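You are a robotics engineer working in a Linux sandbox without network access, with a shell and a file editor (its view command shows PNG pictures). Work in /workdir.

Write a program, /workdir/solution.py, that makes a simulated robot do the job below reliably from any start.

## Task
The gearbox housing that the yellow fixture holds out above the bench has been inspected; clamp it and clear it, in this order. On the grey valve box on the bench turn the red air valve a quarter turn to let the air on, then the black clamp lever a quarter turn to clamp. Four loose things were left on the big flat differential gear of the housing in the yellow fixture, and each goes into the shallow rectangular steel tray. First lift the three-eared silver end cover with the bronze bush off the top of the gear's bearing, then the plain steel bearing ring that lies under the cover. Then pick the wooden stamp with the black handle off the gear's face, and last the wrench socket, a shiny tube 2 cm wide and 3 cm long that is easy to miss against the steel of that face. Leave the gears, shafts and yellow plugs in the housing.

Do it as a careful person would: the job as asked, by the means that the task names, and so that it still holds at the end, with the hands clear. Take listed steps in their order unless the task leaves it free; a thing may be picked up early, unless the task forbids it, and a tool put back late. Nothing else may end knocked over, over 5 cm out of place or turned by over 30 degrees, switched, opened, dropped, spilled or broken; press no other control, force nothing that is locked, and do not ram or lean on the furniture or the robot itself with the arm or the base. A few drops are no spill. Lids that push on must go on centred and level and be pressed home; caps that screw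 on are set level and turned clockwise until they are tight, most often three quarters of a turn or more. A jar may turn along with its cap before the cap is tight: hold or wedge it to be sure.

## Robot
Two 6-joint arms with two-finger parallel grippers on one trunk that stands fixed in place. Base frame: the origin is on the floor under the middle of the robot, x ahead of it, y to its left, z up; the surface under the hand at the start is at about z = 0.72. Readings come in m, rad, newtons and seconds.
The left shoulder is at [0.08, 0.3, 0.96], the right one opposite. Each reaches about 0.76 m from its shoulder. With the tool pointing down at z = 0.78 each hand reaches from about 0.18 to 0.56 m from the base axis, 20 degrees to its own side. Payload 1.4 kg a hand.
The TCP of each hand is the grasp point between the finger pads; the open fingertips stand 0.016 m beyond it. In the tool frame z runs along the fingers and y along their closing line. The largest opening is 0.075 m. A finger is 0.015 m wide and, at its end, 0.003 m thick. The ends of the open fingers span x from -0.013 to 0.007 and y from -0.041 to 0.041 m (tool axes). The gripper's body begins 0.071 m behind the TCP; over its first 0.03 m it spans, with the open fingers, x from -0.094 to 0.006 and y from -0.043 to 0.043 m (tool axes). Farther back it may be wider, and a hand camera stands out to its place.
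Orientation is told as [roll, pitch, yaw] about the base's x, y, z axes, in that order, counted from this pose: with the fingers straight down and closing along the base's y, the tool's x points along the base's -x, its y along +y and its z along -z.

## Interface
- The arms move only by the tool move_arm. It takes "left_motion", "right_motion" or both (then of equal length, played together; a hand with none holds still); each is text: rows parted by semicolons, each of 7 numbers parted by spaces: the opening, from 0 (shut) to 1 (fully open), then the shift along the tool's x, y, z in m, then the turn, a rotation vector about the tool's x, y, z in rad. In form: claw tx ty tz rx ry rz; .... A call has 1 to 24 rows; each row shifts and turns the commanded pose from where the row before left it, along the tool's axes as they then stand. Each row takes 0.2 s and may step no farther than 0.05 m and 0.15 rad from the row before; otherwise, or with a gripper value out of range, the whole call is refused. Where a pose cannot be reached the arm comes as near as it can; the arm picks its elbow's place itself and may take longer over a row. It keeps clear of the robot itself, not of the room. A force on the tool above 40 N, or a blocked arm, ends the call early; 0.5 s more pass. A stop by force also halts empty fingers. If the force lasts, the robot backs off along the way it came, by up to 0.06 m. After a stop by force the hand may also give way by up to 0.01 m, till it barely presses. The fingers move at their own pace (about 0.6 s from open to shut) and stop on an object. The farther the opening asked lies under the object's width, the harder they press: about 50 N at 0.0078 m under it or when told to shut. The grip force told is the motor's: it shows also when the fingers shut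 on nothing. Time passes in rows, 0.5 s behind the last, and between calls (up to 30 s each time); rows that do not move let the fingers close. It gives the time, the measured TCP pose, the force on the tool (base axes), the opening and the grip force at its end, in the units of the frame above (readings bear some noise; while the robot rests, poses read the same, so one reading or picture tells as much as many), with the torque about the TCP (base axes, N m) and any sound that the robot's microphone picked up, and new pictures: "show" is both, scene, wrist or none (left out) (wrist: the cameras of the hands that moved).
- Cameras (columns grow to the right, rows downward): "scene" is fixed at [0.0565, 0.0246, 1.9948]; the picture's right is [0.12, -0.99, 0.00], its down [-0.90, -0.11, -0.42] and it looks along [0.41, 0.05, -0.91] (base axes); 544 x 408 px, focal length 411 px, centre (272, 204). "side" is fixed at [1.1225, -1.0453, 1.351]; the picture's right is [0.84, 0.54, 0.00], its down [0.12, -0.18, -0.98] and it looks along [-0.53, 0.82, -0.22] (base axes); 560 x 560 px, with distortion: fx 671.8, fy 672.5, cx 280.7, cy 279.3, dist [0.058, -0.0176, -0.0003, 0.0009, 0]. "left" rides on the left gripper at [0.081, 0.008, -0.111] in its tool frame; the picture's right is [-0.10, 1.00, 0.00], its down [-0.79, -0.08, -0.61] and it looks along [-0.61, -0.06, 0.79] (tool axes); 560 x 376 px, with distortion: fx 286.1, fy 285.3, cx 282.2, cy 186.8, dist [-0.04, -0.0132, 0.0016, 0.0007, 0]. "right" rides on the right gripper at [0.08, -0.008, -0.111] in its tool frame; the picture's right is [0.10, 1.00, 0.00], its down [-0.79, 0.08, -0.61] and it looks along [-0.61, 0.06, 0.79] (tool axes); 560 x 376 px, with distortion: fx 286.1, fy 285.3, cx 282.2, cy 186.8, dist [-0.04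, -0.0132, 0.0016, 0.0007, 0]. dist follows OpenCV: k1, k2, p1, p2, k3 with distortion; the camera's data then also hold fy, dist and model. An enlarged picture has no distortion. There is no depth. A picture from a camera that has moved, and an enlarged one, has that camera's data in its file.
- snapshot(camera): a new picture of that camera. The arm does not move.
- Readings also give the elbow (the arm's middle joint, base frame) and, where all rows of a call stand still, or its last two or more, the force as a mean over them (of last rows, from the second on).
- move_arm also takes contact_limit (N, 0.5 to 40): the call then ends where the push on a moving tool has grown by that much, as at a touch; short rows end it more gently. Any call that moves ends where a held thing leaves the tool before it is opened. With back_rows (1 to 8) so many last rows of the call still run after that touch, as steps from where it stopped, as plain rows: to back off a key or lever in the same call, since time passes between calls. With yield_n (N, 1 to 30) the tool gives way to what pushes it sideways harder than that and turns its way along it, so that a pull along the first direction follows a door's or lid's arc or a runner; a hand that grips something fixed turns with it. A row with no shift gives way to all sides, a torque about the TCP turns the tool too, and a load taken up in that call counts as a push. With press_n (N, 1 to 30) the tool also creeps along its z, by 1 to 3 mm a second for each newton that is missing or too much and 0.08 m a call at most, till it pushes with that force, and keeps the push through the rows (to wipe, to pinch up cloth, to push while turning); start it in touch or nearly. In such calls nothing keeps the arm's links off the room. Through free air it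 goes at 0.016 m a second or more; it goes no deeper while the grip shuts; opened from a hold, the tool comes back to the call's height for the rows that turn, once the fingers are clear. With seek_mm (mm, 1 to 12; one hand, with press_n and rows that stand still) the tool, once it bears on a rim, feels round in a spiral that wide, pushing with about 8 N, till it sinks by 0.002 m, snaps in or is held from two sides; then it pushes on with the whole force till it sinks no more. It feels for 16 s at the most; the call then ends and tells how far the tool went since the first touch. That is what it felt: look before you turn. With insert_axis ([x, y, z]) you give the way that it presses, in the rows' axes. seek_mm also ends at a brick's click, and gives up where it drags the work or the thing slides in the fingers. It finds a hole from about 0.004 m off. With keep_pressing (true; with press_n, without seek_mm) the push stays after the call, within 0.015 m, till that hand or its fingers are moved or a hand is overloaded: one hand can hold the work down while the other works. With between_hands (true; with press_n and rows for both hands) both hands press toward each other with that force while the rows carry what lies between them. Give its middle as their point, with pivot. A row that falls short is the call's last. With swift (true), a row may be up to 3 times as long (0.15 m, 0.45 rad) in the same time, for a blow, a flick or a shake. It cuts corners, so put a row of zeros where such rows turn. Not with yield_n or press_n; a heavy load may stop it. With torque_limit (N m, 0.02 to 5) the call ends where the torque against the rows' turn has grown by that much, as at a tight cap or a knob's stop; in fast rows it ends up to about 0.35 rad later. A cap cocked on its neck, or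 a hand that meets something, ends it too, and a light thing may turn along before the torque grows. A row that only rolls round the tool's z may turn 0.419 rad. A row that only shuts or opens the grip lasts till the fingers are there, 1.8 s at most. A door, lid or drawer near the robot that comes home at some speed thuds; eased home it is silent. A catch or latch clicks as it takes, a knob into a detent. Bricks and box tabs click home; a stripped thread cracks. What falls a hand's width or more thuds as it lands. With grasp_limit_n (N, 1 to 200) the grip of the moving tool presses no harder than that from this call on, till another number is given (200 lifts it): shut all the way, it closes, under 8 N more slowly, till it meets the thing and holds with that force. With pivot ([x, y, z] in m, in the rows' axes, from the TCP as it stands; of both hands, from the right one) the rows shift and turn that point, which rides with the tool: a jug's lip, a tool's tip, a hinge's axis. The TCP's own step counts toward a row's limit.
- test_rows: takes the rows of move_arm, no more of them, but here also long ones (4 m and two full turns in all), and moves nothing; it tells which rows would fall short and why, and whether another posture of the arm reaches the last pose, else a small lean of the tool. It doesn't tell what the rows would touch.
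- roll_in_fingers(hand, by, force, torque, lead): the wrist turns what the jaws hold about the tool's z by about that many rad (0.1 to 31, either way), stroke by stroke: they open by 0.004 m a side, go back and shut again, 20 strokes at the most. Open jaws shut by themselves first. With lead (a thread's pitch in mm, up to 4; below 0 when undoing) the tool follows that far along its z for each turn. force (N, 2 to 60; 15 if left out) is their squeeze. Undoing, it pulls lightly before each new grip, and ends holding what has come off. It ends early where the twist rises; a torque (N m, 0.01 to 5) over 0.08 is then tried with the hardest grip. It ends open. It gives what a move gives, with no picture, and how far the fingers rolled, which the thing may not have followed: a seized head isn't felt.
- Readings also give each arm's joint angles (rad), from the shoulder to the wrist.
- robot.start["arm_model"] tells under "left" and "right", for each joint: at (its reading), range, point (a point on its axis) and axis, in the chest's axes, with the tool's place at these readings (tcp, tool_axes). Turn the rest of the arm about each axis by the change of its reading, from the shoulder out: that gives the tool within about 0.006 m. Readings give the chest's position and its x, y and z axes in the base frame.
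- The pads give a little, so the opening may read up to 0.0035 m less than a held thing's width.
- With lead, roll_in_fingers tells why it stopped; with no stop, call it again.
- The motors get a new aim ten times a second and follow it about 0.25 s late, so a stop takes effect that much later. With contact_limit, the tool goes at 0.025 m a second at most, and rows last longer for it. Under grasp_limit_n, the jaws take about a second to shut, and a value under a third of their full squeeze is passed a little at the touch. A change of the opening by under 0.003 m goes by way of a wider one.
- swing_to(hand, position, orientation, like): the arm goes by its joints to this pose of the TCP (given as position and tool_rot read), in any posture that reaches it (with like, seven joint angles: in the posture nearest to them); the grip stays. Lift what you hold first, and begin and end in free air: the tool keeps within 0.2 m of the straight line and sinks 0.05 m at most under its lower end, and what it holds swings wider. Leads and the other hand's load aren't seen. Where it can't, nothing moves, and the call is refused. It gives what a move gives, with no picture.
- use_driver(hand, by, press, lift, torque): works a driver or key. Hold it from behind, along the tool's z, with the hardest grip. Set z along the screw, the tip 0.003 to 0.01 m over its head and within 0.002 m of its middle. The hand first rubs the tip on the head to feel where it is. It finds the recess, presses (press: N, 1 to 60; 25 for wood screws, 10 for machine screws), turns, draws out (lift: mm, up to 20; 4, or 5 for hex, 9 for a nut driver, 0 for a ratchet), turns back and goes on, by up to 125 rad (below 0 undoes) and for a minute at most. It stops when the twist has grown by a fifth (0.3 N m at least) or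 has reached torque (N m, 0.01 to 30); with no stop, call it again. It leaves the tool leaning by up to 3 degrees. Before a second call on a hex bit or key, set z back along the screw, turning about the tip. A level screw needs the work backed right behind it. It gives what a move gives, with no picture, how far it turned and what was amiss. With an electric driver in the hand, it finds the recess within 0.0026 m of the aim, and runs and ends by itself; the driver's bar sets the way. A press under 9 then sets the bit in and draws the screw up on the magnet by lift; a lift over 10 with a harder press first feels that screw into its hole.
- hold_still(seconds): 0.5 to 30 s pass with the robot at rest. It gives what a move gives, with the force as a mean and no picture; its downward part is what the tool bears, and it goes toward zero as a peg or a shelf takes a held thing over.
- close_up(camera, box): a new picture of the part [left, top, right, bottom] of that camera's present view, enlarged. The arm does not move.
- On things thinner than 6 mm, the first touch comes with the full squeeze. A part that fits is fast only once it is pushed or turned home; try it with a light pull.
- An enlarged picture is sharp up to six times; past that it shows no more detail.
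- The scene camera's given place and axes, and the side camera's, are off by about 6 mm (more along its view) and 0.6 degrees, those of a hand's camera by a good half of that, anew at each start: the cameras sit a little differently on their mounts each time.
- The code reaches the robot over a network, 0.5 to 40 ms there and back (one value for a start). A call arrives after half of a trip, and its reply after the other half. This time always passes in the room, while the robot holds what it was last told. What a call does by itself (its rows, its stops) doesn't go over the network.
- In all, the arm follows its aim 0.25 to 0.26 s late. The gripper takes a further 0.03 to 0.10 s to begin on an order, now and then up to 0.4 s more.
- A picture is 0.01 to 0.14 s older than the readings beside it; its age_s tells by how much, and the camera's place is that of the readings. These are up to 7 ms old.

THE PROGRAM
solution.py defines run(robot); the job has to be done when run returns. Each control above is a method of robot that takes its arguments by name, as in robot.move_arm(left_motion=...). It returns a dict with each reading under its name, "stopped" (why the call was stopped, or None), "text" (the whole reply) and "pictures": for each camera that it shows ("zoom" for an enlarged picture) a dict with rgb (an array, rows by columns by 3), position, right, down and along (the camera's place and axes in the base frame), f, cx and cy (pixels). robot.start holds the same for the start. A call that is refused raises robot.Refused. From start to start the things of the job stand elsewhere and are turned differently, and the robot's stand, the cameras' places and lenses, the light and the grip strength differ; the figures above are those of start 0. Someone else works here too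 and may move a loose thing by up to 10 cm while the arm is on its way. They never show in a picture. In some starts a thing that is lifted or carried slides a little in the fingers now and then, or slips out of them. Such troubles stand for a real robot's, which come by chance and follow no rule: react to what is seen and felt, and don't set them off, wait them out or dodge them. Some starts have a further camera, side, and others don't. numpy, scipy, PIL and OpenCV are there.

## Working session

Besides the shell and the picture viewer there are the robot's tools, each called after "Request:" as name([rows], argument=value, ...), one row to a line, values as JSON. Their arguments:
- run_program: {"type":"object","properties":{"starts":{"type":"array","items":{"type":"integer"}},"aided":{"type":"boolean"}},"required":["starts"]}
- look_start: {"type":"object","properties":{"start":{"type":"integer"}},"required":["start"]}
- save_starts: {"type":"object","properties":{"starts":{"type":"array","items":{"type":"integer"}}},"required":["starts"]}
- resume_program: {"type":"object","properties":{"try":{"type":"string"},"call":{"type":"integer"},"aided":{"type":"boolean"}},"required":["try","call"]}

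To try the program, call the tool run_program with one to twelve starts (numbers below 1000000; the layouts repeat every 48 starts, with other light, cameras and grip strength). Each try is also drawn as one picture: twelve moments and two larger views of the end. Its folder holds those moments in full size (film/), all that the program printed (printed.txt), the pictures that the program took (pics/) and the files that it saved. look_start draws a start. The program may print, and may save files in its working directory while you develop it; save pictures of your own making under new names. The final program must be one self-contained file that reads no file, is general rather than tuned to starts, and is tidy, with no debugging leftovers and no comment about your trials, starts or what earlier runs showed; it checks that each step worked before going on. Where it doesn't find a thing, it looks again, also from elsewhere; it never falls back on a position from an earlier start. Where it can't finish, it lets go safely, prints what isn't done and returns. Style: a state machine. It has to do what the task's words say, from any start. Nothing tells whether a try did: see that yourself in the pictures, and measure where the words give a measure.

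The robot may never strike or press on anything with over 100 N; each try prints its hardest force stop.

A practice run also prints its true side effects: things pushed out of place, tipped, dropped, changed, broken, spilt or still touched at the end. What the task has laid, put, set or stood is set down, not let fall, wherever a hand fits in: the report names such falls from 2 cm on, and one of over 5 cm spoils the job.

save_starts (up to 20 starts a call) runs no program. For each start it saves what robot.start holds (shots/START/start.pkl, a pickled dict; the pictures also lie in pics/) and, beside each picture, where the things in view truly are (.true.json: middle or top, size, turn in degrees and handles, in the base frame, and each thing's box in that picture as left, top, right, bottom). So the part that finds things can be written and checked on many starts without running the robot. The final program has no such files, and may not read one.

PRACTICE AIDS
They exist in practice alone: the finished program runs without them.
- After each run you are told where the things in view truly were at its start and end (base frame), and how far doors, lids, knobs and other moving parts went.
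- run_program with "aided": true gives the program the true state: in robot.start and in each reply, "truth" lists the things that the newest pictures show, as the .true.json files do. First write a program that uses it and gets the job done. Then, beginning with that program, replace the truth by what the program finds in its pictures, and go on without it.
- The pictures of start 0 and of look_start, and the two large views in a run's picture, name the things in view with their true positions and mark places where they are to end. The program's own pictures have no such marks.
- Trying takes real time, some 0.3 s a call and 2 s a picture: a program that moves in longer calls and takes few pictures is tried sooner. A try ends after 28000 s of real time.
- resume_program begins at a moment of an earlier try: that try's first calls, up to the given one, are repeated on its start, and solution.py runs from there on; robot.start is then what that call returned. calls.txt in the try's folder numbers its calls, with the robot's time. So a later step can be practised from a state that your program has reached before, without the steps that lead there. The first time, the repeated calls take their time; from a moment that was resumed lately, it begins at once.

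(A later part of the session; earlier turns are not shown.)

```bash
cd /workdir; cat src/10_geometry.py src/30_vision.py
```

```text
"""Turns the air valve and the clamp lever, then clears four loose parts off the gear into the steel tray.

Things are found by fitting outlines of their shapes to the pictures. The joints are too soft to trust their readings,
so each hand measures its own error by looking at the things that it is about to work on."""
import collections
import contextlib
import copy
import math
import re
from dataclasses import dataclass, field
from itertools import islice, product
from typing import NamedTuple

import cv2
import numpy as np
from scipy.spatial.transform import Rotation

UP = np.array([0.0, 0.0, 1.0])
TOOL_DOWN = np.diag([-1.0, 1.0, -1.0])
WRIST = np.array([-0.045, 0.0, -0.24])  # in the tool's axes


# ---------------------------------------------------------------- geometry

def rot(vector):
    return cv2.Rodrigues(np.asarray(vector, float))[0]


def rotvec(matrix):
    return Rotation.from_matrix(matrix).as_rotvec()


def level(angle):
    """The level unit vector at a heading in degrees."""
    return np.array([math.cos(math.radians(angle)), math.sin(math.radians(angle)), 0.0])


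def bearing(vector):
    return math.degrees(math.atan2(vector[1], vector[0]))


def wrap(angle):
    return (angle + 180.0) % 360.0 - 180.0


def spin(angle):
    return rot(UP * math.radians(angle))


def attitude(heading, dip, roll=0.0):
    """Tool axes with the fingers along a heading, dipping below the horizon, and the jaws rolled from level."""
    return Rotation.from_euler('ZXY', [heading, roll, dip - 90.0], degrees=True).as_matrix() @ TOOL_DOWN


def angles_of(axes):
    """The heading, dip and roll of tool axes."""
    heading, roll, pitch = Rotation.from_matrix(axes @ TOOL_DOWN).as_euler('ZXY', degrees=True)
    return heading, pitch + 90.0, roll


def squared(axes):
    """The rotation nearest to rounded axes."""
    u, _, vt = np.linalg.svd(axes)
    return u @ vt


class Pose(NamedTuple):
    at: np.ndarray
    axes: np.ndarray

    def point(self, local):
        return self.at + self.axes @ local

    def outward(self, local):
        return Pose(self.point(local.at), self.axes @ local.axes)

    def inward(self, other):
        return Pose((other.at - self.at) @ self.axes, self.axes.T @ other.axes)

    def moved(self, back=0.0, up=0.0):
        """Drawn back level, away from where the fingers point, and raised."""
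        return Pose(self.at - level(angles_of(self.axes)[0]) * back + UP * up, self.axes)

    def backed(self, distance):
        """Drawn back along the fingers."""
        return Pose(self.at - self.axes[:, 2] * distance, self.axes)

    def tipped(self, angle):
        """With the fingers turned up about the wrist."""
        turn = rot([0.0, -math.radians(angle), 0.0])
        return self.outward(Pose(WRIST - turn @ WRIST, turn))

    def swung(self, centre, angle):
        return Pose(centre + spin(angle) @ (self.at - centre), spin(angle) @ self.axes)


def sample_line(line, spacing):
    """Evenly spaced points of a polyline, each with a second point a little farther on."""
    run = np.r_[0, np.cumsum(np.linalg.norm(np.diff(line, axis=0), axis=1))]
    count = max(1, round(run[-1] / spacing))
    steps = (np.arange(count)[:, None] + 0.5) * run[-1] / count + [0.0, 3e-4]
    return np.stack([np.interp(steps, run, line[:, k]) for k in range(3)], -1)


class Solid:
    """An upright prism or cone, in millimetres: a rectangle grown by a radius that may taper from foot to top.

    `seen` names the edges that show in pictures: foot, top, sides."""

    def __init__(self, z, radius=0.0, half=(0, 0), at=(0, 0), seen='fts', tint=None, filled=True, turn=0,
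                 arc=(0, 360), bore=0.0):
        self.z, self.radius, self.bore, self.half, self.at = (np.broadcast_to(pair, 2) / 1000.0
                                                              for pair in (z, radius, bore, half, at))
        self.seen, self.tint, self.filled, self.axes = seen, tint, filled, spin(turn)[:2, :2]
        self.middle = np.r_[self.at, self.z.mean()]
        angles = np.radians(np.linspace(*arc, 73) + 0.01)
        rays = np.stack([np.cos(angles), np.sin(angles)], 1)
        self.loops = [np.c_[(np.sign(rays) * self.half + size * rays) @ self.axes.T + self.at, np.full(73, height)]
                      for sizes in (self.radius, self.bore)[:1 + self.bore.any()]
                      for size, height in zip(sizes, self.z)]

    def edges(self, eye, spacing):
        foot, top = self.loops[:2]
        shown = [line for line, key in zip(self.loops, 'ftft') if key in self.seen]
        if 's' in self.seen:
            sight, middle = foot + top - 2 * eye, self.middle - eye
            spread = sight @ np.cross(middle, UP) / (sight @ middle)
            shown += [np.array([foot[i], top[i]]) for i in (spread.argmin(), spread.argmax())]
        return np.concatenate([sample_line(line, spacing) for line in shown])

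    def distance(self, points):
        flat = np.abs((points[..., :2] - self.at) @ self.axes) - self.half
        x, y, z = flat[..., 0], flat[..., 1], points[..., 2]
        out = np.hypot(np.maximum(x, 0), np.maximum(y, 0)) + np.minimum(np.maximum(x, y), 0)
        across = out - np.interp(z, self.z, self.radius)
        if self.bore.any():
            across = np.maximum(across, np.interp(z, self.z, self.bore) - out)
        along = np.maximum(self.z[0] - z, z - self.z[1])
        return np.where(along > 0, np.hypot(np.maximum(across, 0), along), np.maximum(across, along))


class Wire:
    """An edge through given points, in millimetres."""
    seen, tint, filled, middle = True, None, False, np.zeros(3)

    def __init__(self, points):
        self.points = np.array(points) / 1000.0

    def edges(self, eye, spacing):
        return sample_line(self.points, spacing)


class Thing:
    """A shape in some place: `at` is the origin of its solids, `turn` a heading in degrees or the shape's axes."""

    def __init__(self, shape, at, turn=0.0):
        self.shape, self.at = shape, np.array(at, float)
        self.axes = turn if np.ndim(turn) else spin(turn)
        self.yaw, self.upright = bearing(self.axes[:, 0]), self.axes[2, 2] > 0.99

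    def world(self, local):
        return self.at + np.asarray(local, float) @ self.axes.T

    def local(self, points):
        return (points - self.at) @ self.axes

    def hull(self):
        return self.world(np.concatenate([line for solid in self.shape for line in solid.loops]))

    def footprint(self):
        """The middle of the circle that it stands in, at the height of its lowest point, and that circle's radius."""
        hull = self.hull()
        middle, radius = cv2.minEnclosingCircle(np.float32(hull[:, :2] * 1000))
        return np.r_[np.divide(middle, 1000), hull[:, 2].min()], radius / 1000

    def plinth(self, height):
        """A disc over its footprint, so many millimetres high."""
        at, size = self.footprint()
        return Thing([Solid((-20, height), 1000 * size)], at)

    def shifted(self, shift):
        return Thing(self.shape, self.at + shift, self.axes)

    def swung(self, centre, angle):
        return Thing(self.shape, *Pose(self.at, self.axes).swung(centre, angle))

    def distance(self, points):
        local = self.local(points)
        return np.min([s.distance(local) for s in self.shape if s.filled] + [np.ones(local.shape[:-1])], axis=0)

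    def hides(self, points, eye):
        sight = (eye - points) / np.linalg.norm(eye - points, axis=1, keepdims=True)
        rays = self.local(points[:, None] + sight[:, None] * np.geomspace(0.002, 0.13, 20)[:, None])
        hidden = np.zeros(len(points), bool)
        for solid in self.shape:
            if solid.filled:
                near = np.abs(rays[..., 2] - solid.middle[2]) < np.ptp(solid.z) / 2
                hidden[np.nonzero(near)[0][solid.distance(rays[near]) < -0.0003]] = True
        return hidden

    def sketch(self, view, pixels):
        """Pairs of neighbouring points on the edges, with the tint and a spot inside the solid that each is on.

        Tints count only while the thing stands upright."""
        spacing = pixels * np.linalg.norm(self.at - view.eye) / view.f
        parts = [(solid, solid.edges(self.local(view.eye), spacing)) for solid in self.shape if solid.seen]
        return (self.world(np.concatenate([pairs for _, pairs in parts])),
                np.array([solid.tint if self.upright else None for solid, pairs in parts for _ in pairs]),
                self.world(np.concatenate([0.6 * pairs[:, 0] + 0.4 * solid.middle for solid, pairs in parts])))


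# ---------------------------------------------------------------- pictures and model fitting

class View:
    """A picture without distortion, and the pinhole camera that took it."""

    def __init__(self, picture):
        self.eye = np.array(picture['position'], float)
        self.axes = squared(np.stack([picture[k] for k in ('right', 'down', 'along')], 1))
        self.f = float(picture['f'])
        self.centre = np.array([picture['cx'], picture['cy']]) - 0.5
        self.rgb = np.ascontiguousarray(picture['rgb'])
        self.size = np.array(self.rgb.shape[1::-1])
        if picture.get('dist') is not None:
            ideal = np.array([[self.f, 0, self.centre[0]], [0, self.f, self.centre[1]], [0, 0, 1]])
            real = ideal.copy()
            real[1, 1] = picture.get('fy', self.f)
            maps = cv2.initUndistortRectifyMap(real, np.array(picture['dist'], float), None, ideal,
                                               tuple(self.size), cv2.CV_32FC1)
            self.rgb = cv2.remap(self.rgb, *maps, cv2.INTER_CUBIC, borderMode=cv2.BORDER_REPLICATE)
        self.tone = np.log(self.rgb.astype(np.float32) + 15)
        self.tone -= np.median(self.tone - self.tone.mean(2, keepdims=True), axis=(0, 1)) + np.median(self.tone)
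        self.maps = {}

    def placed(self, pose):
        view = copy.copy(self)
        view.eye, view.axes = pose
        return view

    def pixels(self, points):
        local = (points - self.eye) @ self.axes
        return self.centre + self.f * local[..., :2] / np.maximum(local[..., 2:], 1e-3)

    def on_plane(self, pixels, z):
        rays = np.concatenate([(pixels - self.centre) / self.f, np.ones_like(pixels[..., :1])], -1) @ self.axes.T
        return self.eye + rays * (z - self.eye[2]) / rays[..., 2:]

    def shows(self, points, border=2):
        pixels = self.pixels(points)
        return ((pixels > border) & (pixels < self.size - 1 - border)).all(-1)

    def covered(self, balls):
        """The pixels that show balls, each given by its centre and radius."""
        mask = np.zeros(self.size[::-1], np.uint8)
        for centre, radius in balls:
            size = self.f * radius / max((centre - self.eye) @ self.axes[:, 2], radius)
            cv2.circle(mask, [int(value) for value in self.pixels(centre)], int(size), 1, -1)
        return mask > 0

    def detail(self):
        """The picture without its shading."""
        return cv2.GaussianBlur(self.tone, (0, 0), 0.8) - cv2.GaussianBlur(self.tone, (0, 0), 2.5)

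    def edge_map(self, blur):
        """Edge strength, evened out over the picture, as a vector at twice the edge's angle."""
        if blur not in self.maps:
            tone = cv2.GaussianBlur(self.tone, (0, 0), 1.0)
            du, dv = cv2.Sobel(tone, -1, 1, 0) / 8, cv2.Sobel(tone, -1, 0, 1) / 8
            power = (du * du + dv * dv).mean(2)
            scale = cv2.GaussianBlur(power, (0, 0), 2.5) + 0.5 * power + 0.012 ** 2
            vectors = np.dstack([(dv * dv - du * du).mean(2) / scale, (-2 * du * dv).mean(2) / scale])
            self.maps[blur] = cv2.GaussianBlur(vectors, (0, 0), blur) if blur else vectors
        return self.maps[blur]

    def tint_map(self, tint):
        """From 0 to 1: how much each pixel has that colour."""
        if tint not in self.maps:
            red, green, blue = cv2.split(cv2.GaussianBlur(self.tone, (0, 0), 0.7))
            self.maps[tint] = {
                'tan': np.exp(-((red - green - 0.19) / 0.12) ** 2 - ((green - blue - 0.42) / 0.24) ** 2),
                'red': np.clip((red - green - np.abs(green - blue) - 0.15) / 0.3, 0, 1),
                'black': np.clip((-np.maximum(red, blue) - 0.15) / 0.5, 0, 1)}[tint]
        return self.maps[tint]


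class Sketch:
    """What a view would show of some things, to be scored for many trial moves of them at once."""

    def __init__(self, view, things, others=(), border=4, most=600):
        pairs, tints, spots = map(np.concatenate, zip(*(thing.sketch(view, 2.5) for thing in things)))
        free = view.shows(pairs[:, 0], border)
        for thing in (*things, *others):
            free[free] = ~thing.hides(pairs[free, 0], view.eye)
        _, apart = np.unique(view.pixels(pairs[free, 0]) // 3 @ [1, 10000], return_index=True)
        kept = np.nonzero(free)[0][np.sort(apart)][::len(apart) // most + 1]
        self.view, self.pairs = view, pairs[kept]
        self.spots = {tint: spots[kept][tints[kept] == tint] for tint in sorted(set(tints[kept]) - {None})}

    def scores(self, turns, shifts, blur=0):
        """Edge and tint scores when the things' points p go to turn @ p + shift."""
        view = self.view
        matrices = np.float32(view.axes.T @ turns)
        offsets = np.float32((shifts - view.eye) @ view.axes)[..., None]

        def project(points):
            local = matrices @ np.float32(points.T) + offsets
            scale = np.float32(view.f) / np.maximum(local[:, 2], 1e-3)
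            return local[:, 0] * scale + np.float32(view.centre[0]), local[:, 1] * scale + np.float32(view.centre[1])

        if not len(self.pairs):
            return np.zeros((2, len(turns)))
        (u, v), (du, dv) = project(self.pairs[:, 0]), project(self.pairs[:, 1])
        du, dv = du - u, dv - v
        seen = cv2.remap(view.edge_map(blur), u, v, cv2.INTER_LINEAR)
        edges = (seen[..., 0] * (du * du - dv * dv) + seen[..., 1] * 2 * du * dv) / (du * du + dv * dv + 1e-9)
        tints = [cv2.remap(view.tint_map(tint), *project(spots), cv2.INTER_LINEAR).mean(1)
                 for tint, spots in self.spots.items()]
        return np.array([edges.mean(1), np.mean(tints, axis=0) if tints else np.zeros(len(turns))])

    def information(self, pivot):
        """How firmly the edges pin down a shift and a turn about the pivot: an inverse covariance."""
        points = self.pairs[:, 0]
        pixels = self.view.pixels(points)
        across = (self.view.pixels(self.pairs[:, 1]) - pixels)[:, ::-1] * [1, -1]
        across /= np.linalg.norm(across, axis=1, keepdims=True) + 1e-9
        moves = [*np.eye(3), *(np.cross(axis, points - pivot) for axis in np.eye(3))]
        slopes = np.array([((self.view.pixels(points + 1e-5 * move) - pixels) * across).sum(1) for move in moves]) * 1e5
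        return 5 * slopes @ slopes.T / len(points)


class Fit:
    """The rigid move of sketched things that their view bears out best, found by differential evolution.

    The move is a shift (m) and a turn (rad) about the pivot; the columns of `spread` span the likely moves."""

    def __init__(self, sketch, pivot, spread, samples=2000, pull=0.02, allowed=None):
        self.sketch, self.pivot, self.spread = sketch, np.array(pivot, float), np.array(spread, float)
        self.pull, self.allowed, self.free = pull, allowed, self.spread.any(axis=0)
        random = np.random.default_rng(0)
        pool = random.uniform(-1, 1, (samples, 6))
        if allowed:
            pool = pool[allowed(self.pivot + pool @ self.spread[:3].T)]
        merits = np.concatenate([self.merits(part, 2.5) for part in np.array_split(pool, samples // 500 + 1)])
        size = 120 if samples > 1000 else 50
        pool = pool[np.argsort(-merits)[:size]]
        for blur, rounds, leaders in ((2.5, 12, size // 2), (1.2, 12, size // 4), (0, 22, size // 10)):
            merits = self.merits(pool, blur)
            for _ in range(rounds):
                leader = pool[random.choice(np.argsort(-merits)[:leaders], size)]
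                stride = random.uniform(0.2, 0.9, (size, 1))
                near = np.argsort(np.linalg.norm((leader[:, None] - pool) * self.free, axis=2), axis=1)
                a, b = pool[near[np.arange(size), random.integers(0, size // 4, (2, size))]]
                trials = leader + stride * (a - b) + random.normal(0, 0.004 * (blur + 0.3), (size, 6))
                trials = np.clip(trials, -1.5, 1.5)
                gains = self.merits(trials, blur)
                better = gains > merits
                pool[better], merits[better] = trials[better], gains[better]
        best = pool[merits.argmax()][None]
        self.move = self.spread @ best[0]
        (self.turn,), (self.shift,) = self.moves(best)
        self.edges, self.tint = sketch.scores(*self.moves(best))[:, 0]

    def moves(self, trials):
        turns = Rotation.from_rotvec(trials @ self.spread[3:].T).as_matrix()
        return turns, self.pivot - turns @ self.pivot + trials @ self.spread[:3].T

    def merits(self, trials, blur):
        edges, tints = self.sketch.scores(*self.moves(trials), blur)
        merits = edges + (0.05 + 0.1 * blur) * tints - self.pull * trials ** 2 @ self.free
        if self.allowed:
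            merits -= ~self.allowed(self.pivot + trials @ self.spread[:3].T)
        return merits

    def carried(self, thing):
        return Thing(thing.shape, self.turn @ thing.at + self.shift, self.turn @ thing.axes)

    def undone(self, pose):
        """A camera's or hand's pose, moved the other way, so that the things may stay where they are."""
        return Pose(self.shift, self.turn).inward(pose)


def seek(view, things, reach, swing=0.0, others=(), samples=2000, allowed=None, rise=0.0, tilt=0.0):
    """The things, moved together to fit a view, and the fit.

    They slide by up to reach and rise (m), and turn by up to swing and tilt (degrees)."""
    spread = np.r_[np.broadcast_to(reach, 2), rise, np.radians([tilt, tilt, swing])]
    for border, most in ((-999, 150), (4, 600)):
        fit = Fit(Sketch(view, things, others, border, most), things[0].at, np.diag(spread), samples, 0.005, allowed)
        things = [fit.carried(thing) for thing in things]
        spread, samples = np.minimum(spread, np.repeat([0.004, 0.08], 3)), 500
    return things, fit


def recognise(view, part, spot, reach, others):
    """How a part lies near a spot on a surface, beside other things, and how well that fits the view.

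    It is tried on its rests, and then as leaning on something."""
    steps = np.arange(-reach, reach + 0.001, 0.003)
    shifts = np.array([(x, y, 0) for x, y in product(steps, steps) if math.hypot(x, y) < reach + 0.005])
    shifts = shifts[np.min([other.distance(spot + shifts + UP * 0.015) for other in others], axis=0) > 0.005]
    if not len(shifts):
        return None, 0.0
    turns, found = np.broadcast_to(np.eye(3), (len(shifts), 3, 3)), []
    for (tilt, twist), play in [(rest, 2) for rest in part.rests] + [(lean, 18) for lean in part.leans]:
        if play > 2 and max(score for _, score in found) > 0.6:
            break
        guesses = []
        for heading in range(0, 360, 15):
            thing = Thing(part.shape, spot, spin(heading) @ rot([0, math.radians(tilt), 0]) @ spin(twist))
            thing = thing.shifted(spot - thing.footprint()[0])
            merits = Sketch(view, [thing], most=150).scores(turns, shifts, 3.0)[0]
            guesses.append((merits.max(), thing.shifted(shifts[merits.argmax()])))
        for _, thing in sorted(guesses, key=lambda guess: -guess[0])[:2]:
            (thing,), fit = seek(view, [thing], 0.005, 10, samples=1000, tilt=play)
            found.append((thing, fit.edges - 0.005 * play))
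    return max(found, key=lambda pair: pair[1])


def patches(mask):
    """The middles of the patches in a mask, the largest first."""
    _, _, stats, middles = cv2.connectedComponentsWithStats(np.uint8(mask))
    areas = stats[1:, cv2.CC_STAT_AREA]
    return [middles[1 + k] for k in np.argsort(-areas) if areas[k] >= 8]


def odd_spot(view, gear, others):
    """Where a small upright thing breaks the circles of the gear's turned face, and how clearly."""
    radii = np.arange(0.057, 0.0895, 0.001)
    face = (gear.at + np.array([level(angle) for angle in np.arange(0, 360, 0.75)])[:, None] * radii[:, None]
            + UP * np.interp(radii, [0.062, 0.065], [0.0095, 0.0005])[:, None])
    tone = cv2.remap(cv2.GaussianBlur(view.tone, (0, 0), 0.8), np.float32(view.pixels(face)), None, cv2.INTER_LINEAR)
    steps = np.abs(2 * tone - np.roll(tone, 2, 0) - np.roll(tone, -2, 0)).mean(2)
    steps = np.clip(steps / np.maximum(np.median(steps, axis=0), np.median(steps) + 1e-4) - 2, 0, 4)
    face = face.reshape(-1, 3)
    hidden = np.any([thing.hides(face, view.eye) for thing in (gear, *others)], axis=0)
    steps[cv2.dilate(np.uint8(hidden).reshape(steps.shape), np.ones((9, 7))) > 0] = 0
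    slopes, grid = (view.eye - face) / (view.eye - face)[:, 2:], np.arange(-0.1005, 0.101, 0.001)
    votes = [np.histogram2d(*(face - gear.at + slopes * (z - face[:, 2:])).T[:2], grid, weights=steps.ravel())[0]
             for z in gear.at[2] + np.linspace(0.004, 0.024, 5)]
    votes = cv2.GaussianBlur(np.mean(votes, axis=0), (0, 0), 5)
    return gear.at + np.r_[grid[list(np.unravel_index(votes.argmax(), votes.shape))] + 0.0005, 0], votes.max()
```

```bash
cd /workdir/runs/058_start7; ls | head -80; cut -c1-230 log.txt | sed -n '/STATE lift/,$p' | head -120
```

```text
calls.txt
d001.jpg
d002.jpg
d003.jpg
d004.jpg
d005.jpg
d006.jpg
d007.jpg
d008.jpg
d009.jpg
d010.jpg
d011.jpg
d012.jpg
d013.jpg
d014.jpg
d015.jpg
d016.jpg
d017.jpg
d018.jpg
d019.jpg
d020.jpg
d021.jpg
d022.jpg
d023.jpg
d024.jpg
film
film.png
log.txt
look006.pkl
look010.pkl
look011.pkl
look012.pkl
look014.pkl
look020.pkl
moves.txt
pics
printed.txt
solution.py
[ 64.0] STATE lift end cover real 115
[ 65.6]   move [ 614.2  353.3 1269.1] dip 12 miss [-0.4 -0.3 19. ] lag [ 0.9  0.8 14.7] w 28.9 elbow 0.585
[ 67.0]   move [ 614.2  353.3 1269.1] dip 12 miss [-2.3 -0.1  8.4] lag [-1.4  0.7 23.1] w 28.9 elbow 0.517
[ 70.5]   move [ 392.4  333.2 1270. ] dip 13 miss [ 1.5 -0.6 -4.3] lag [ 0.   0.1 18.8] w 28.9 elbow 1.47
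[ 70.5] STATE carry end cover real 130
[ 70.5]     TRUTH bearing end cover [ 398.  329. 1248.] -93.0 tilt 2 [1.237, 1.26]
[ 70.5]   seek steel drip tray [] at [332.6   8.6 720. ] yaw 71 moved [-1.8  1.7  0. ] e 0.69 t 0.00
[ 70.5]   seek steel drip tray [16] at [334.3   6.9 720. ] yaw 71 moved [ 1.7 -1.7  0. ] e 0.58 t 0.00
[ 70.5] STATE lay_down end cover real 134
[ 70.5]   plan_place [364.8 -16.2 756. ] [-79.  32.   0.] gap 16.7 local [-18. -40.   4.]
[ 75.4]   heard heard: thud
[ 75.4]   STOP stopped in row 8 (left hand): the held thing left the tool; the commanded pose is now the measured one
[ 75.4] TROUBLE the left arm stopped in row 8 (left hand): the held thing left the tool; the commanded pose is now the measured one
[ 75.4] STATE recover end cover real 147
[ 76.5]   jaws 0.0 0.0003 F [ 0.1  0.9 -2.2]
[ 76.5] STATE search end cover real 148
[ 78.8]   move [ 392.4  333.2 1270. ] dip 30 miss [ 0.1 -0.4 -1. ] lag [ 0.  -0.2 -0.8] w 0.3 elbow 0.956
[ 78.8]     TRUTH bearing end cover [395. 439. 730.] 172.0 tilt 0 [0.72, 0.74]
[ 78.8]   seek steel drip tray [] at [330.9   9.  720. ] yaw 71 moved [-3.4  2.1  0. ] e 0.68 t 0.00
[ 78.8]   seek steel drip tray [17] at [327.1   9.4 720. ] yaw 71 moved [-3.8  0.4  0. ] e 0.61 t 0.00
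[ 78.8]   changes 18 1
[ 78.8]   recognise bearing end cover 19 spot [388.7 489.  720. ] foot [390.4 454.5 719.1] tilt 1 e 0.76
[ 78.8] STATE view_astray end cover real 160
[ 88.8]   move [262.3  85.6 880. ] dip 88 miss [-0.1 -3.1 -0.8] lag [-0.2 -3.3 -1.7] w 74.9 elbow 1.843
[ 88.8]   register tray 20 e 0.34 off [-6.1 26.8  8.2] [-2.7  1.6 -0.8] change [-6.4  0.4  0.9] [ 0.1  1.1 -0.1] q [-0.3 -0.8  0.1  2.2  2.7  0.5] [-6.8 14.3  3.3]
[ 88.8]   seek steel drip tray [] at [327.5   9.3 720. ] yaw 71 moved [ 0.4 -0.1  0. ] e 0.64 t 0.00
[ 94.2]   move [300.9 409.9 879.1] dip 70 miss [3.8 4.1 2.4] lag [3.5 1.1 1.1] w 74.9 elbow 2.34
[ 94.2]   recognise bearing end cover 21 spot [390.4 454.5 720. ] foot [374.9 461.9 719.1] tilt 1 e 0.52
[ 94.2]   seek bearing end cover [22] at [372.9 461.2 722.6] yaw 82 moved [-2.  -0.8  2.6] e 0.56 t 0.71
[ 94.2]   plan_pinch [370.7 459.6 758.4] [22.  84.   1.2] local [ 0.1  0.  30. ] opening 53 merit 2.7
[ 94.2] STATE pinch end cover real 203
[112.3]   move [363.5 454.9 887.9] dip 84 miss [-1.4  1.2 -1.5] lag [ 1.5  1.4 -0.8] w 53.2 elbow 1.744
[113.9]   move [364.4 455.5 828. ] dip 84 miss [-4.  -1.1 -4.5] lag [-2.5  0.3 -5.3] w 53.2 elbow 1.836
[113.9]   seek bearing end cover [23] at [374.  461.6 728. ] yaw 82 moved [1.1 0.5 5.4] e 0.52 t 0.39
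[117.1]   move [368.2 457.7 803.5] dip 84 miss [-0.8 -0.2  0.6] lag [-3.2 -0.  -4.8] w 53.2 elbow 1.861
[117.1]   seek bearing end cover [24] at [374.7 461.3 728.4] yaw 82 moved [ 0.6 -0.3  0.4] e 0.52 t 0.46
[119.9]   move [370.2 458.3 789. ] dip 84 miss [-0.4 -0.5 -0.2] lag [-3.4 -0.8 -4.9] w 53.2 elbow 1.869
[119.9]   aim [370.2 458.3 789. ] from [-0.4 -0.5 -0.2] to [-0.4 -0.5 -0.2] dip 84.1 F [-0.4 -0.6  1.4]
[121.3]   move [371.7 459.2 772.1] dip 84 miss [ 0.9  0.4 -1.1] lag [-2.5 -0.4 -6. ] w 53.2 elbow 1.883
[121.3]   aim [371.7 459.2 772.1] from [ 0.9  0.4 -1.1] to [ 0.9  0.4 -1.1] dip 83.9 F [-0.3  0.7  2.5]
[122.4]   move [372.4 459.7 764.2] dip 84 miss [1.2 0.2 0.2] lag [-1.3 -0.3 -5.8] w 53.2 elbow 1.883
[122.4]   aim [372.4 459.7 764.2] from [1.2 0.2 0.2] to [1.2 0.2 0.2] dip 84.1 F [-3.5 -0.9  3.4]
[123.8]   jaws 0.0 0.0287 F [ 0.3 -0.3  4.3]
[123.8] STATE lift end cover real 224
[125.3]   move [366.7 456.6 788.7] dip 84 miss [ 5.   1.8 16.2] lag [1.9 1.8 7.9] w 28.7 elbow 1.904
[126.7]   move [366.7 456.6 788.7] dip 84 miss [3.3 1.2 1.7] lag [5.2 3.  9.8] w 28.7 elbow 1.894
[128.7]   move [366.1 454.7 896.3] dip 84 miss [-1.7 -1.2  0.8] lag [ 3.5  1.8 10.6] w 28.7 elbow 1.688
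[128.7] STATE lay_down end cover real 232
[128.7]   plan_place [356.8 -19.1 759.6] [-49.6  84.    1.2] gap 30.5 local [-18. -40.   4.]
[133.4]   STOP stopped in row 12 (left hand): the arm was blocked (forearm on something outside); the commanded pose is now the measured one
[133.4] TROUBLE the left arm stopped in row 12 (left hand): the arm was blocked (forearm on something outside); the commanded pose is now the measured one
[133.4] STATE recover end cover real 245
[134.5]   jaws 0.0 0.0287 F [-2.7  1.7 -2.8]
[134.5] STATE carry end cover real 247
[137.9]   STOP stopped in row 8 (left hand): the arm was blocked (forearm on something outside); the commanded pose is now the measured one
[137.9] TROUBLE the left arm stopped in row 8 (left hand): the arm was blocked (forearm on something outside); the commanded pose is now the measured one
[137.9] STATE recover end cover real 254
[139.0]   jaws 0.0 0.0287 F [-0.2  2.6 -2.1]
[139.0] STATE carry end cover real 256
[142.5]   STOP stopped in row 9 (left hand): the arm was blocked (forearm on something outside); the commanded pose is now the measured one
[142.5] TROUBLE the left arm stopped in row 9 (left hand): the arm was blocked (forearm on something outside); the commanded pose is now the measured one
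[142.5] STATE recover end cover real 264
[143.7]   jaws 0.0 0.0287 F [-6.9 -3.1 -2. ]
[143.7] STATE carry end cover real 266
[146.2]   STOP stopped in row 4 (left hand): the arm was blocked; the commanded pose is now the measured one
[146.2] TROUBLE the left arm stopped in row 4 (left hand): the arm was blocked; the commanded pose is now the measured one
[146.2] STATE recover end cover real 272
[147.4]   jaws 0.0 0.0287 F [-0.5 -0.6 -0.4]
[147.4] STATE carry end cover real 274
[149.8]   STOP stopped in row 4 (left hand): the arm was blocked; the commanded pose is now the measured one
[149.8] TROUBLE the left arm stopped in row 4 (left hand): the arm was blocked; the commanded pose is now the measured one
[149.8] STATE recover end cover real 281
[151.0]   jaws 0.0 0.0287 F [-0.5  0.2 -1.2]
[151.0] STATE carry end cover real 285
[153.4]   STOP stopped in row 4 (left hand): the arm was blocked; the commanded pose is now the measured one
[153.4] TROUBLE the left arm stopped in row 4 (left hand): the arm was blocked; the commanded pose is now the measured one
[153.4] STATE recover end cover real 293
[154.6]   jaws 0.0 0.0287 F [ 0.3  0.  -1.3]
[154.6] STATE carry end cover real 297
[157.2]   STOP stopped in row 5 (left hand): the arm was blocked; the commanded pose is now the measured one
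[157.2] TROUBLE the left arm stopped in row 5 (left hand): the arm was blocked; the commanded pose is now the measured one
[157.2] STATE recover end cover real 305
[158.4]   jaws 0.0 0.0287 F [-0.6  0.7 -1.1]
[158.4] STATE give_up end cover real 309
[159.5]   jaws 0.0 0.0287 F [-0.6  0.1 -0.8]
[160.9]   move [362.6 330.  990. ] dip 84 miss [28.3 -7.5  8.8] lag [28.1 -8.   9.8] w 28.7 elbow 1.585
[160.9]   plan_place [342.  289.2 759.6] [ 6.1 84.   1.2] gap 27.6 local [-18. -40.   4.]
[167.9]   move [342.  289.2 819.6] dip 84 miss [-28.8   7.4 -10.1] lag [-1.4 -0.1 -1.2] w 28.7 elbow 2.096
[170.0]   move [342.  289.2 787.6] dip 84 miss [-1.7  0.4 -0.1] lag [-3.   0.3 -1.3] w 28.7 elbow 2.152
[171.6]   move [342.  289.2 759.6] dip 84 miss [-1.4 -0.  -5.3] lag [-4.4  0.3 -6.7] w 28.7 elbow 2.175
[172.6]   move [342.  289.2 753.6] dip 84 miss [-1.8  0.7 -9.9] lag [-2.   0.7 -9.9] w 29.6 elbow 2.166
[174.4]   jaws 0.7066666666666668 0.0537 F [-2.6  0.5  0.5]
[177.3]   move [339.9 288.6 811.5] dip 84 miss [ 2.7 -0.1  4.7] lag [ 2.7 -0.1  4.8] w 53.7 elbow 2.138
[178.5]   move [322.1 287.1 839.6] dip 84 miss [-4.7 -0.5 -2.8] lag [-2.  -0.7  1.9] w 53.7 elbow 2.154
[178.5] END real 350
```

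```bash
cd /workdir/runs/058_start7; awk -F'[][]' '$2+0>120' moves.txt | cut -c1-330 | head -40; grep -n "seek other\|seek bearing" log.txt | head -8 | cut -c1-200
```

```text
[121.3] left 4 cmd [385.7 438.9 759. ] read-cmd [2.5 0.4 6. ] [-0.1 -0.7 -0.3] F [-0.3  0.7  2.5] T [-0.02, 0.02, -0.04] w 53.2 [-0.41, 0.64, 0.0, 1.88, 0.49, 1.54, -0.05] []
[122.4] left 3 cmd [387.2 439.6 749.9] read-cmd [1.3 0.3 5.8] [ 0.1 -0.5 -0.2] F [-3.5 -0.9  3.4] T [-0.01, 0.04, -0.02] w 53.2 [-0.41, 0.66, 0.0, 1.88, 0.47, 1.54, -0.04] []
[123.8] left 3 cmd [387.2 439.6 749.9] read-cmd [ 3.3 -0.   8.5] [-0.2 -0.7 -0.2] F [ 0.3 -0.3  4.3] T [-0.2, -0.02, -0.02] w 28.7 [-0.41, 0.66, 0.0, 1.87, 0.48, 1.54, -0.04] []
[125.3] left 5 cmd [381.  437.1 772. ] read-cmd [-1.9 -1.8 -7.9] [-0.7  0.6 -0.2] F [ 4.3  0.7 -4.1] T [-0.05, -0.07, -0.01] w 28.7 [-0.41, 0.63, 0.0, 1.9, 0.5, 1.54, -0.04] []
[126.7] left 4 cmd [386.2 438.9 788.5] read-cmd [-5.2 -3.  -9.8] [-0.9  1.3 -0.2] F [-1.8 -1.5 -3.3] T [-0.05, -0.06, 0.03] w 28.7 [-0.41, 0.59, 0.0, 1.89, 0.54, 1.54, -0.04] []
[128.7] left 7 cmd [390.1 438.7 897.9] read-cmd [ -3.5  -1.8 -10.6] [-1.   1.4  0. ] F [-2.9 -1.1 -4.4] T [-0.05, -0.07, 0.0] w 28.7 [-0.41, 0.41, 0.0, 1.69, 0.92, 1.54, -0.03] []
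[133.4] left 24 cmd [353.2 359.7 952.3] read-cmd [0. 0. 0.] [0. 0. 0.] F [-3.9  2.5 -2.8] T [-0.03, -0.08, 0.09] w 28.7 [-0.22, 0.28, 0.0, 1.62, 1.25, 1.54, 0.04] ['the left forearm leant on something, up to 41 N', 'hardest press of base, trunk or arm so far: 40 N', 'stops so far: 1', 'stopped in row 12 (left hand): the arm was 
[134.5] left 3 cmd [353.2 359.7 952.3] read-cmd [ 0.  -1.3  0.2] [-0.5 -0.1  0. ] F [-2.7  1.7 -2.8] T [-0.02, 0.06, 0.01] w 28.7 [-0.22, 0.28, 0.0, 1.62, 1.25, 1.54, 0.04] ['hardest press of base, trunk or arm so far: 40 N', 'stops so far: 1']
[137.9] left 22 cmd [346.1 355.  955.2] read-cmd [0. 0. 0.] [0. 0. 0.] F [-0.2  2.9 -1.9] T [-0.07, 0.17, 0.01] w 28.7 [-0.22, 0.28, 0.0, 1.61, 1.29, 1.53, 0.04] ['the left forearm leant on something, up to 34 N', 'hardest press of base, trunk or arm so far: 40 N', 'stops so far: 2', 'stopped in row 8 (left hand): the arm was bl
[139.0] left 3 cmd [346.1 355.  955.2] read-cmd [ 0.   0.3 -0.1] [ 0.1 -0.2 -0. ] F [-0.2  2.6 -2.1] T [-0.06, 0.14, 0.0] w 28.7 [-0.22, 0.28, 0.0, 1.61, 1.28, 1.53, 0.04] ['hardest press of base, trunk or arm so far: 40 N', 'stops so far: 2']
[142.5] left 22 cmd [345.5 345.2 960.4] read-cmd [0. 0. 0.] [0. 0. 0.] F [-3.4 -2.2 -0.3] T [0.03, 0.06, -0.04] w 28.7 [-0.18, 0.25, 0.0, 1.63, 1.28, 1.53, 0.04] ['the left forearm leant on something, up to 36 N', 'hardest press of base, trunk or arm so far: 40 N', 'stops so far: 3', 'stopped in row 9 (left hand): the arm was bl
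[143.7] left 3 cmd [345.5 345.2 960.4] read-cmd [ 0.1  0.4 -0.3] [0.1 0.1 0.1] F [-6.9 -3.1 -2. ] T [-0.05, 0.17, -0.03] w 28.7 [-0.18, 0.25, 0.0, 1.63, 1.28, 1.53, 0.04] ['the left forearm leant on something, up to 6 N', 'hardest press of base, trunk or arm so far: 40 N', 'stops so far: 3']
[146.2] left 22 cmd [345.9 335.1 965.7] read-cmd [0. 0. 0.] [0. 0. 0.] F [-1.2  0.8 -0.7] T [0.02, 0.07, -0.02] w 28.7 [-0.15, 0.25, 0.0, 1.61, 1.3, 1.53, 0.04] ['the left forearm leant on something, up to 15 N', 'hardest press of base, trunk or arm so far: 40 N', 'stops so far: 4', 'stopped in row 4 (left hand): the arm was blo
[147.4] left 3 cmd [345.9 335.1 965.7] read-cmd [0.  0.2 0.1] [0. 0. 0.] F [-0.5 -0.6 -0.4] T [-0.03, 0.08, 0.0] w 28.7 [-0.16, 0.24, 0.0, 1.61, 1.3, 1.53, 0.04] ['the left forearm leant on something, up to 6 N', 'hardest press of base, trunk or arm so far: 40 N', 'stops so far: 4']
[149.8] left 22 cmd [348.1 327.6 967.2] read-cmd [0. 0. 0.] [0. 0. 0.] F [ 0.   0.6 -1.4] T [-0.02, 0.07, -0.01] w 28.7 [-0.13, 0.24, 0.0, 1.61, 1.3, 1.52, 0.04] ['the left forearm leant on something, up to 17 N', 'hardest press of base, trunk or arm so far: 40 N', 'stops so far: 5', 'stopped in row 4 (left hand): the arm was bl
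[151.0] left 3 cmd [348.1 327.6 967.2] read-cmd [0.1 0.1 0. ] [0. 0. 0.] F [-0.5  0.2 -1.2] T [0.01, 0.1, -0.02] w 28.7 [-0.13, 0.24, 0.0, 1.61, 1.3, 1.52, 0.04] ['the left forearm leant on something, up to 5 N', 'hardest press of base, trunk or arm so far: 40 N', 'stops so far: 5']
[153.4] left 21 cmd [348.2 323.9 968.6] read-cmd [0. 0. 0.] [0. 0. 0.] F [-0.3  0.7 -1.1] T [-0.01, 0.08, 0.01] w 28.7 [-0.12, 0.24, 0.0, 1.6, 1.31, 1.52, 0.04] ['the left forearm leant on something, up to 20 N', 'hardest press of base, trunk or arm so far: 40 N', 'stops so far: 6', 'stopped in row 4 (left hand): the arm was blo
[154.6] left 3 cmd [348.2 323.9 968.6] read-cmd [0.2 0.1 0. ] [ 0.  -0.1 -0. ] F [ 0.3  0.  -1.3] T [-0.02, 0.1, 0.04] w 28.7 [-0.12, 0.24, 0.0, 1.6, 1.31, 1.52, 0.04] ['hardest press of base, trunk or arm so far: 40 N', 'stops so far: 6']
[157.2] left 21 cmd [349.2 318.7 971.1] read-cmd [0. 0. 0.] [0. 0. 0.] F [-0.4 -0.3 -1.2] T [0.02, 0.07, 0.02] w 28.7 [-0.1, 0.24, 0.0, 1.59, 1.31, 1.53, 0.04] ['the left forearm leant on something, up to 19 N', 'hardest press of base, trunk or arm so far: 40 N', 'stops so far: 7', 'stopped in row 5 (left hand): the arm was bloc
[158.4] left 3 cmd [349.2 318.7 971.1] read-cmd [ 0.1  0.1 -0.1] [0. 0. 0.] F [-0.6  0.7 -1.1] T [-0.01, 0.1, 0.0] w 28.7 [-0.1, 0.24, 0.0, 1.59, 1.31, 1.53, 0.04] ['hardest press of base, trunk or arm so far: 40 N', 'stops so far: 7']
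[159.5] left 3 cmd [349.2 318.7 971.1] read-cmd [ 0.2  0.1 -0.1] [0. 0. 0.] F [-0.6  0.1 -0.8] T [-0.03, 0.09, -0.01] w 28.7 [-0.1, 0.24, 0.0, 1.59, 1.31, 1.53, 0.04] ['hardest press of base, trunk or arm so far: 40 N', 'stops so far: 7']
[160.9] left 4 cmd [379.9 307.3 982.8] read-cmd [-28.1   8.   -9.8] [-0.6  7.4  1.8] F [-7.3  4.8 -5.6] T [-0.07, 0.61, -0.04] w 28.7 [-0.08, 0.24, 0.0, 1.58, 1.31, 1.53, 0.04] ['the left forearm leant on something, up to 15 N', 'hardest press of base, trunk or arm so far: 40 N', 'stops so far: 7']
[167.9] left 23 cmd [383.4 257.6 822. ] read-cmd [1.4 0.1 1.2] [-0.3  0.  -0.2] F [-0.1  0.5  0.3] T [-0.04, 0.1, -0.03] w 28.7 [0.11, 0.32, 0.0, 2.1, 0.48, 1.58, 0.16] ['the left forearm leant on something, up to 20 N', 'hardest press of base, trunk or arm so far: 40 N', 'stops so far: 7']
[170.0] left 8 cmd [354.3 265.3 779.2] read-cmd [ 3.  -0.3  1.3] [ 0.2 -0.3 -0.4] F [ 3.6 -1.2 -2.3] T [0.05, 0.03, 0.01] w 28.7 [0.09, 0.43, 0.0, 2.15, 0.43, 1.57, 0.18] ['hardest press of base, trunk or arm so far: 40 N', 'stops so far: 7']
[171.6] left 5 cmd [352.4 265.8 751.1] read-cmd [ 4.4 -0.3  6.7] [ 0.1 -0.6 -0.1] F [-4.8  0.3  4.8] T [-0.06, -0.15, -0.01] w 28.7 [0.08, 0.49, 0.0, 2.17, 0.34, 1.56, 0.18] ['hardest press of base, trunk or arm so far: 40 N', 'stops so far: 7']
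[172.6] left 2 cmd [355.2 265.5 746.4] read-cmd [ 2.  -0.7  9.9] [-0.  0. -0.] F [-0.8  0.7  5.7] T [-0.07, 0.06, 0.01] w 29.6 [0.09, 0.5, 0.0, 2.17, 0.35, 1.56, 0.18] ['hardest press of base, trunk or arm so far: 40 N', 'stops so far: 7']
[174.4] left 3 cmd [355.2 265.5 746.4] read-cmd [ 1.4 -0.4 10.3] [-0.1  0.2  0. ] F [-2.6  0.5  0.5] T [0.01, 0.03, 0.02] w 53.7 [0.09, 0.5, 0.0, 2.17, 0.35, 1.56, 0.18] ['hardest press of base, trunk or arm so far: 40 N', 'stops so far: 7']
[177.3] left 8 cmd [353.9 264.8 804.4] read-cmd [-2.7  0.1 -4.8] [ 0.   0.8 -0.1] F [ 1.6  0.4 -3.5] T [-0.04, 0.0, 0.03] w 53.7 [0.09, 0.37, 0.0, 2.14, 0.52, 1.56, 0.18] ['hardest press of base, trunk or arm so far: 40 N', 'stops so far: 7']
[178.5] left 3 cmd [339.1 263.1 837.6] read-cmd [ 2.   0.7 -1.9] [-0.2  0.   0. ] F [ 3.9 -0.4 -1.2] T [-0.01, -0.07, -0.04] w 53.7 [0.09, 0.23, 0.0, 2.15, 0.62, 1.56, 0.19] ['hardest press of base, trunk or arm so far: 40 N', 'stops so far: 7']
2:[  0.0]   seek other4 [] at [ 813.8 -426.4  775. ] yaw 106 moved [-31.    3.1   0. ] e 0.10 t 0.38
3:[  0.0]   seek other4 [] at [568.5 -11.6 775. ] yaw -1 moved [ 0.2 20.8  0. ] e 0.77 t 0.92
4:[  0.0]   seek other4 [] at [992.8 -95.4 775. ] yaw 42 moved [-22.1  16.4   0. ] e 0.10 t 0.48
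12:[  0.0]   seek other4 [1] at [568.8 -11.6 775. ] yaw -1 moved [ 0.3 -0.1  0. ] e 0.64 t 1.00
13:[  0.0]   seek other7 [] at [ 621.   357.5 1161. ] yaw 0 moved [ 21.  357.5   0. ] e 0.48 t 0.36
14:[  0.0]   seek other7 [2] at [ 621.1  357.6 1161. ] yaw 0 moved [0.2 0.1 0. ] e 0.47 t 0.28
15:[  0.0]   seek bearing end cover [3] at [ 624.3  354.5 1217. ] yaw 59 moved [ 3.2 -3.1  0. ] e 0.71 t 0.07
16:[  0.0]   seek other33 [4] at [ 622.2  358.8 1161. ] yaw -1 moved [1.1 1.2 0. ] e 0.59 t 0.00
```

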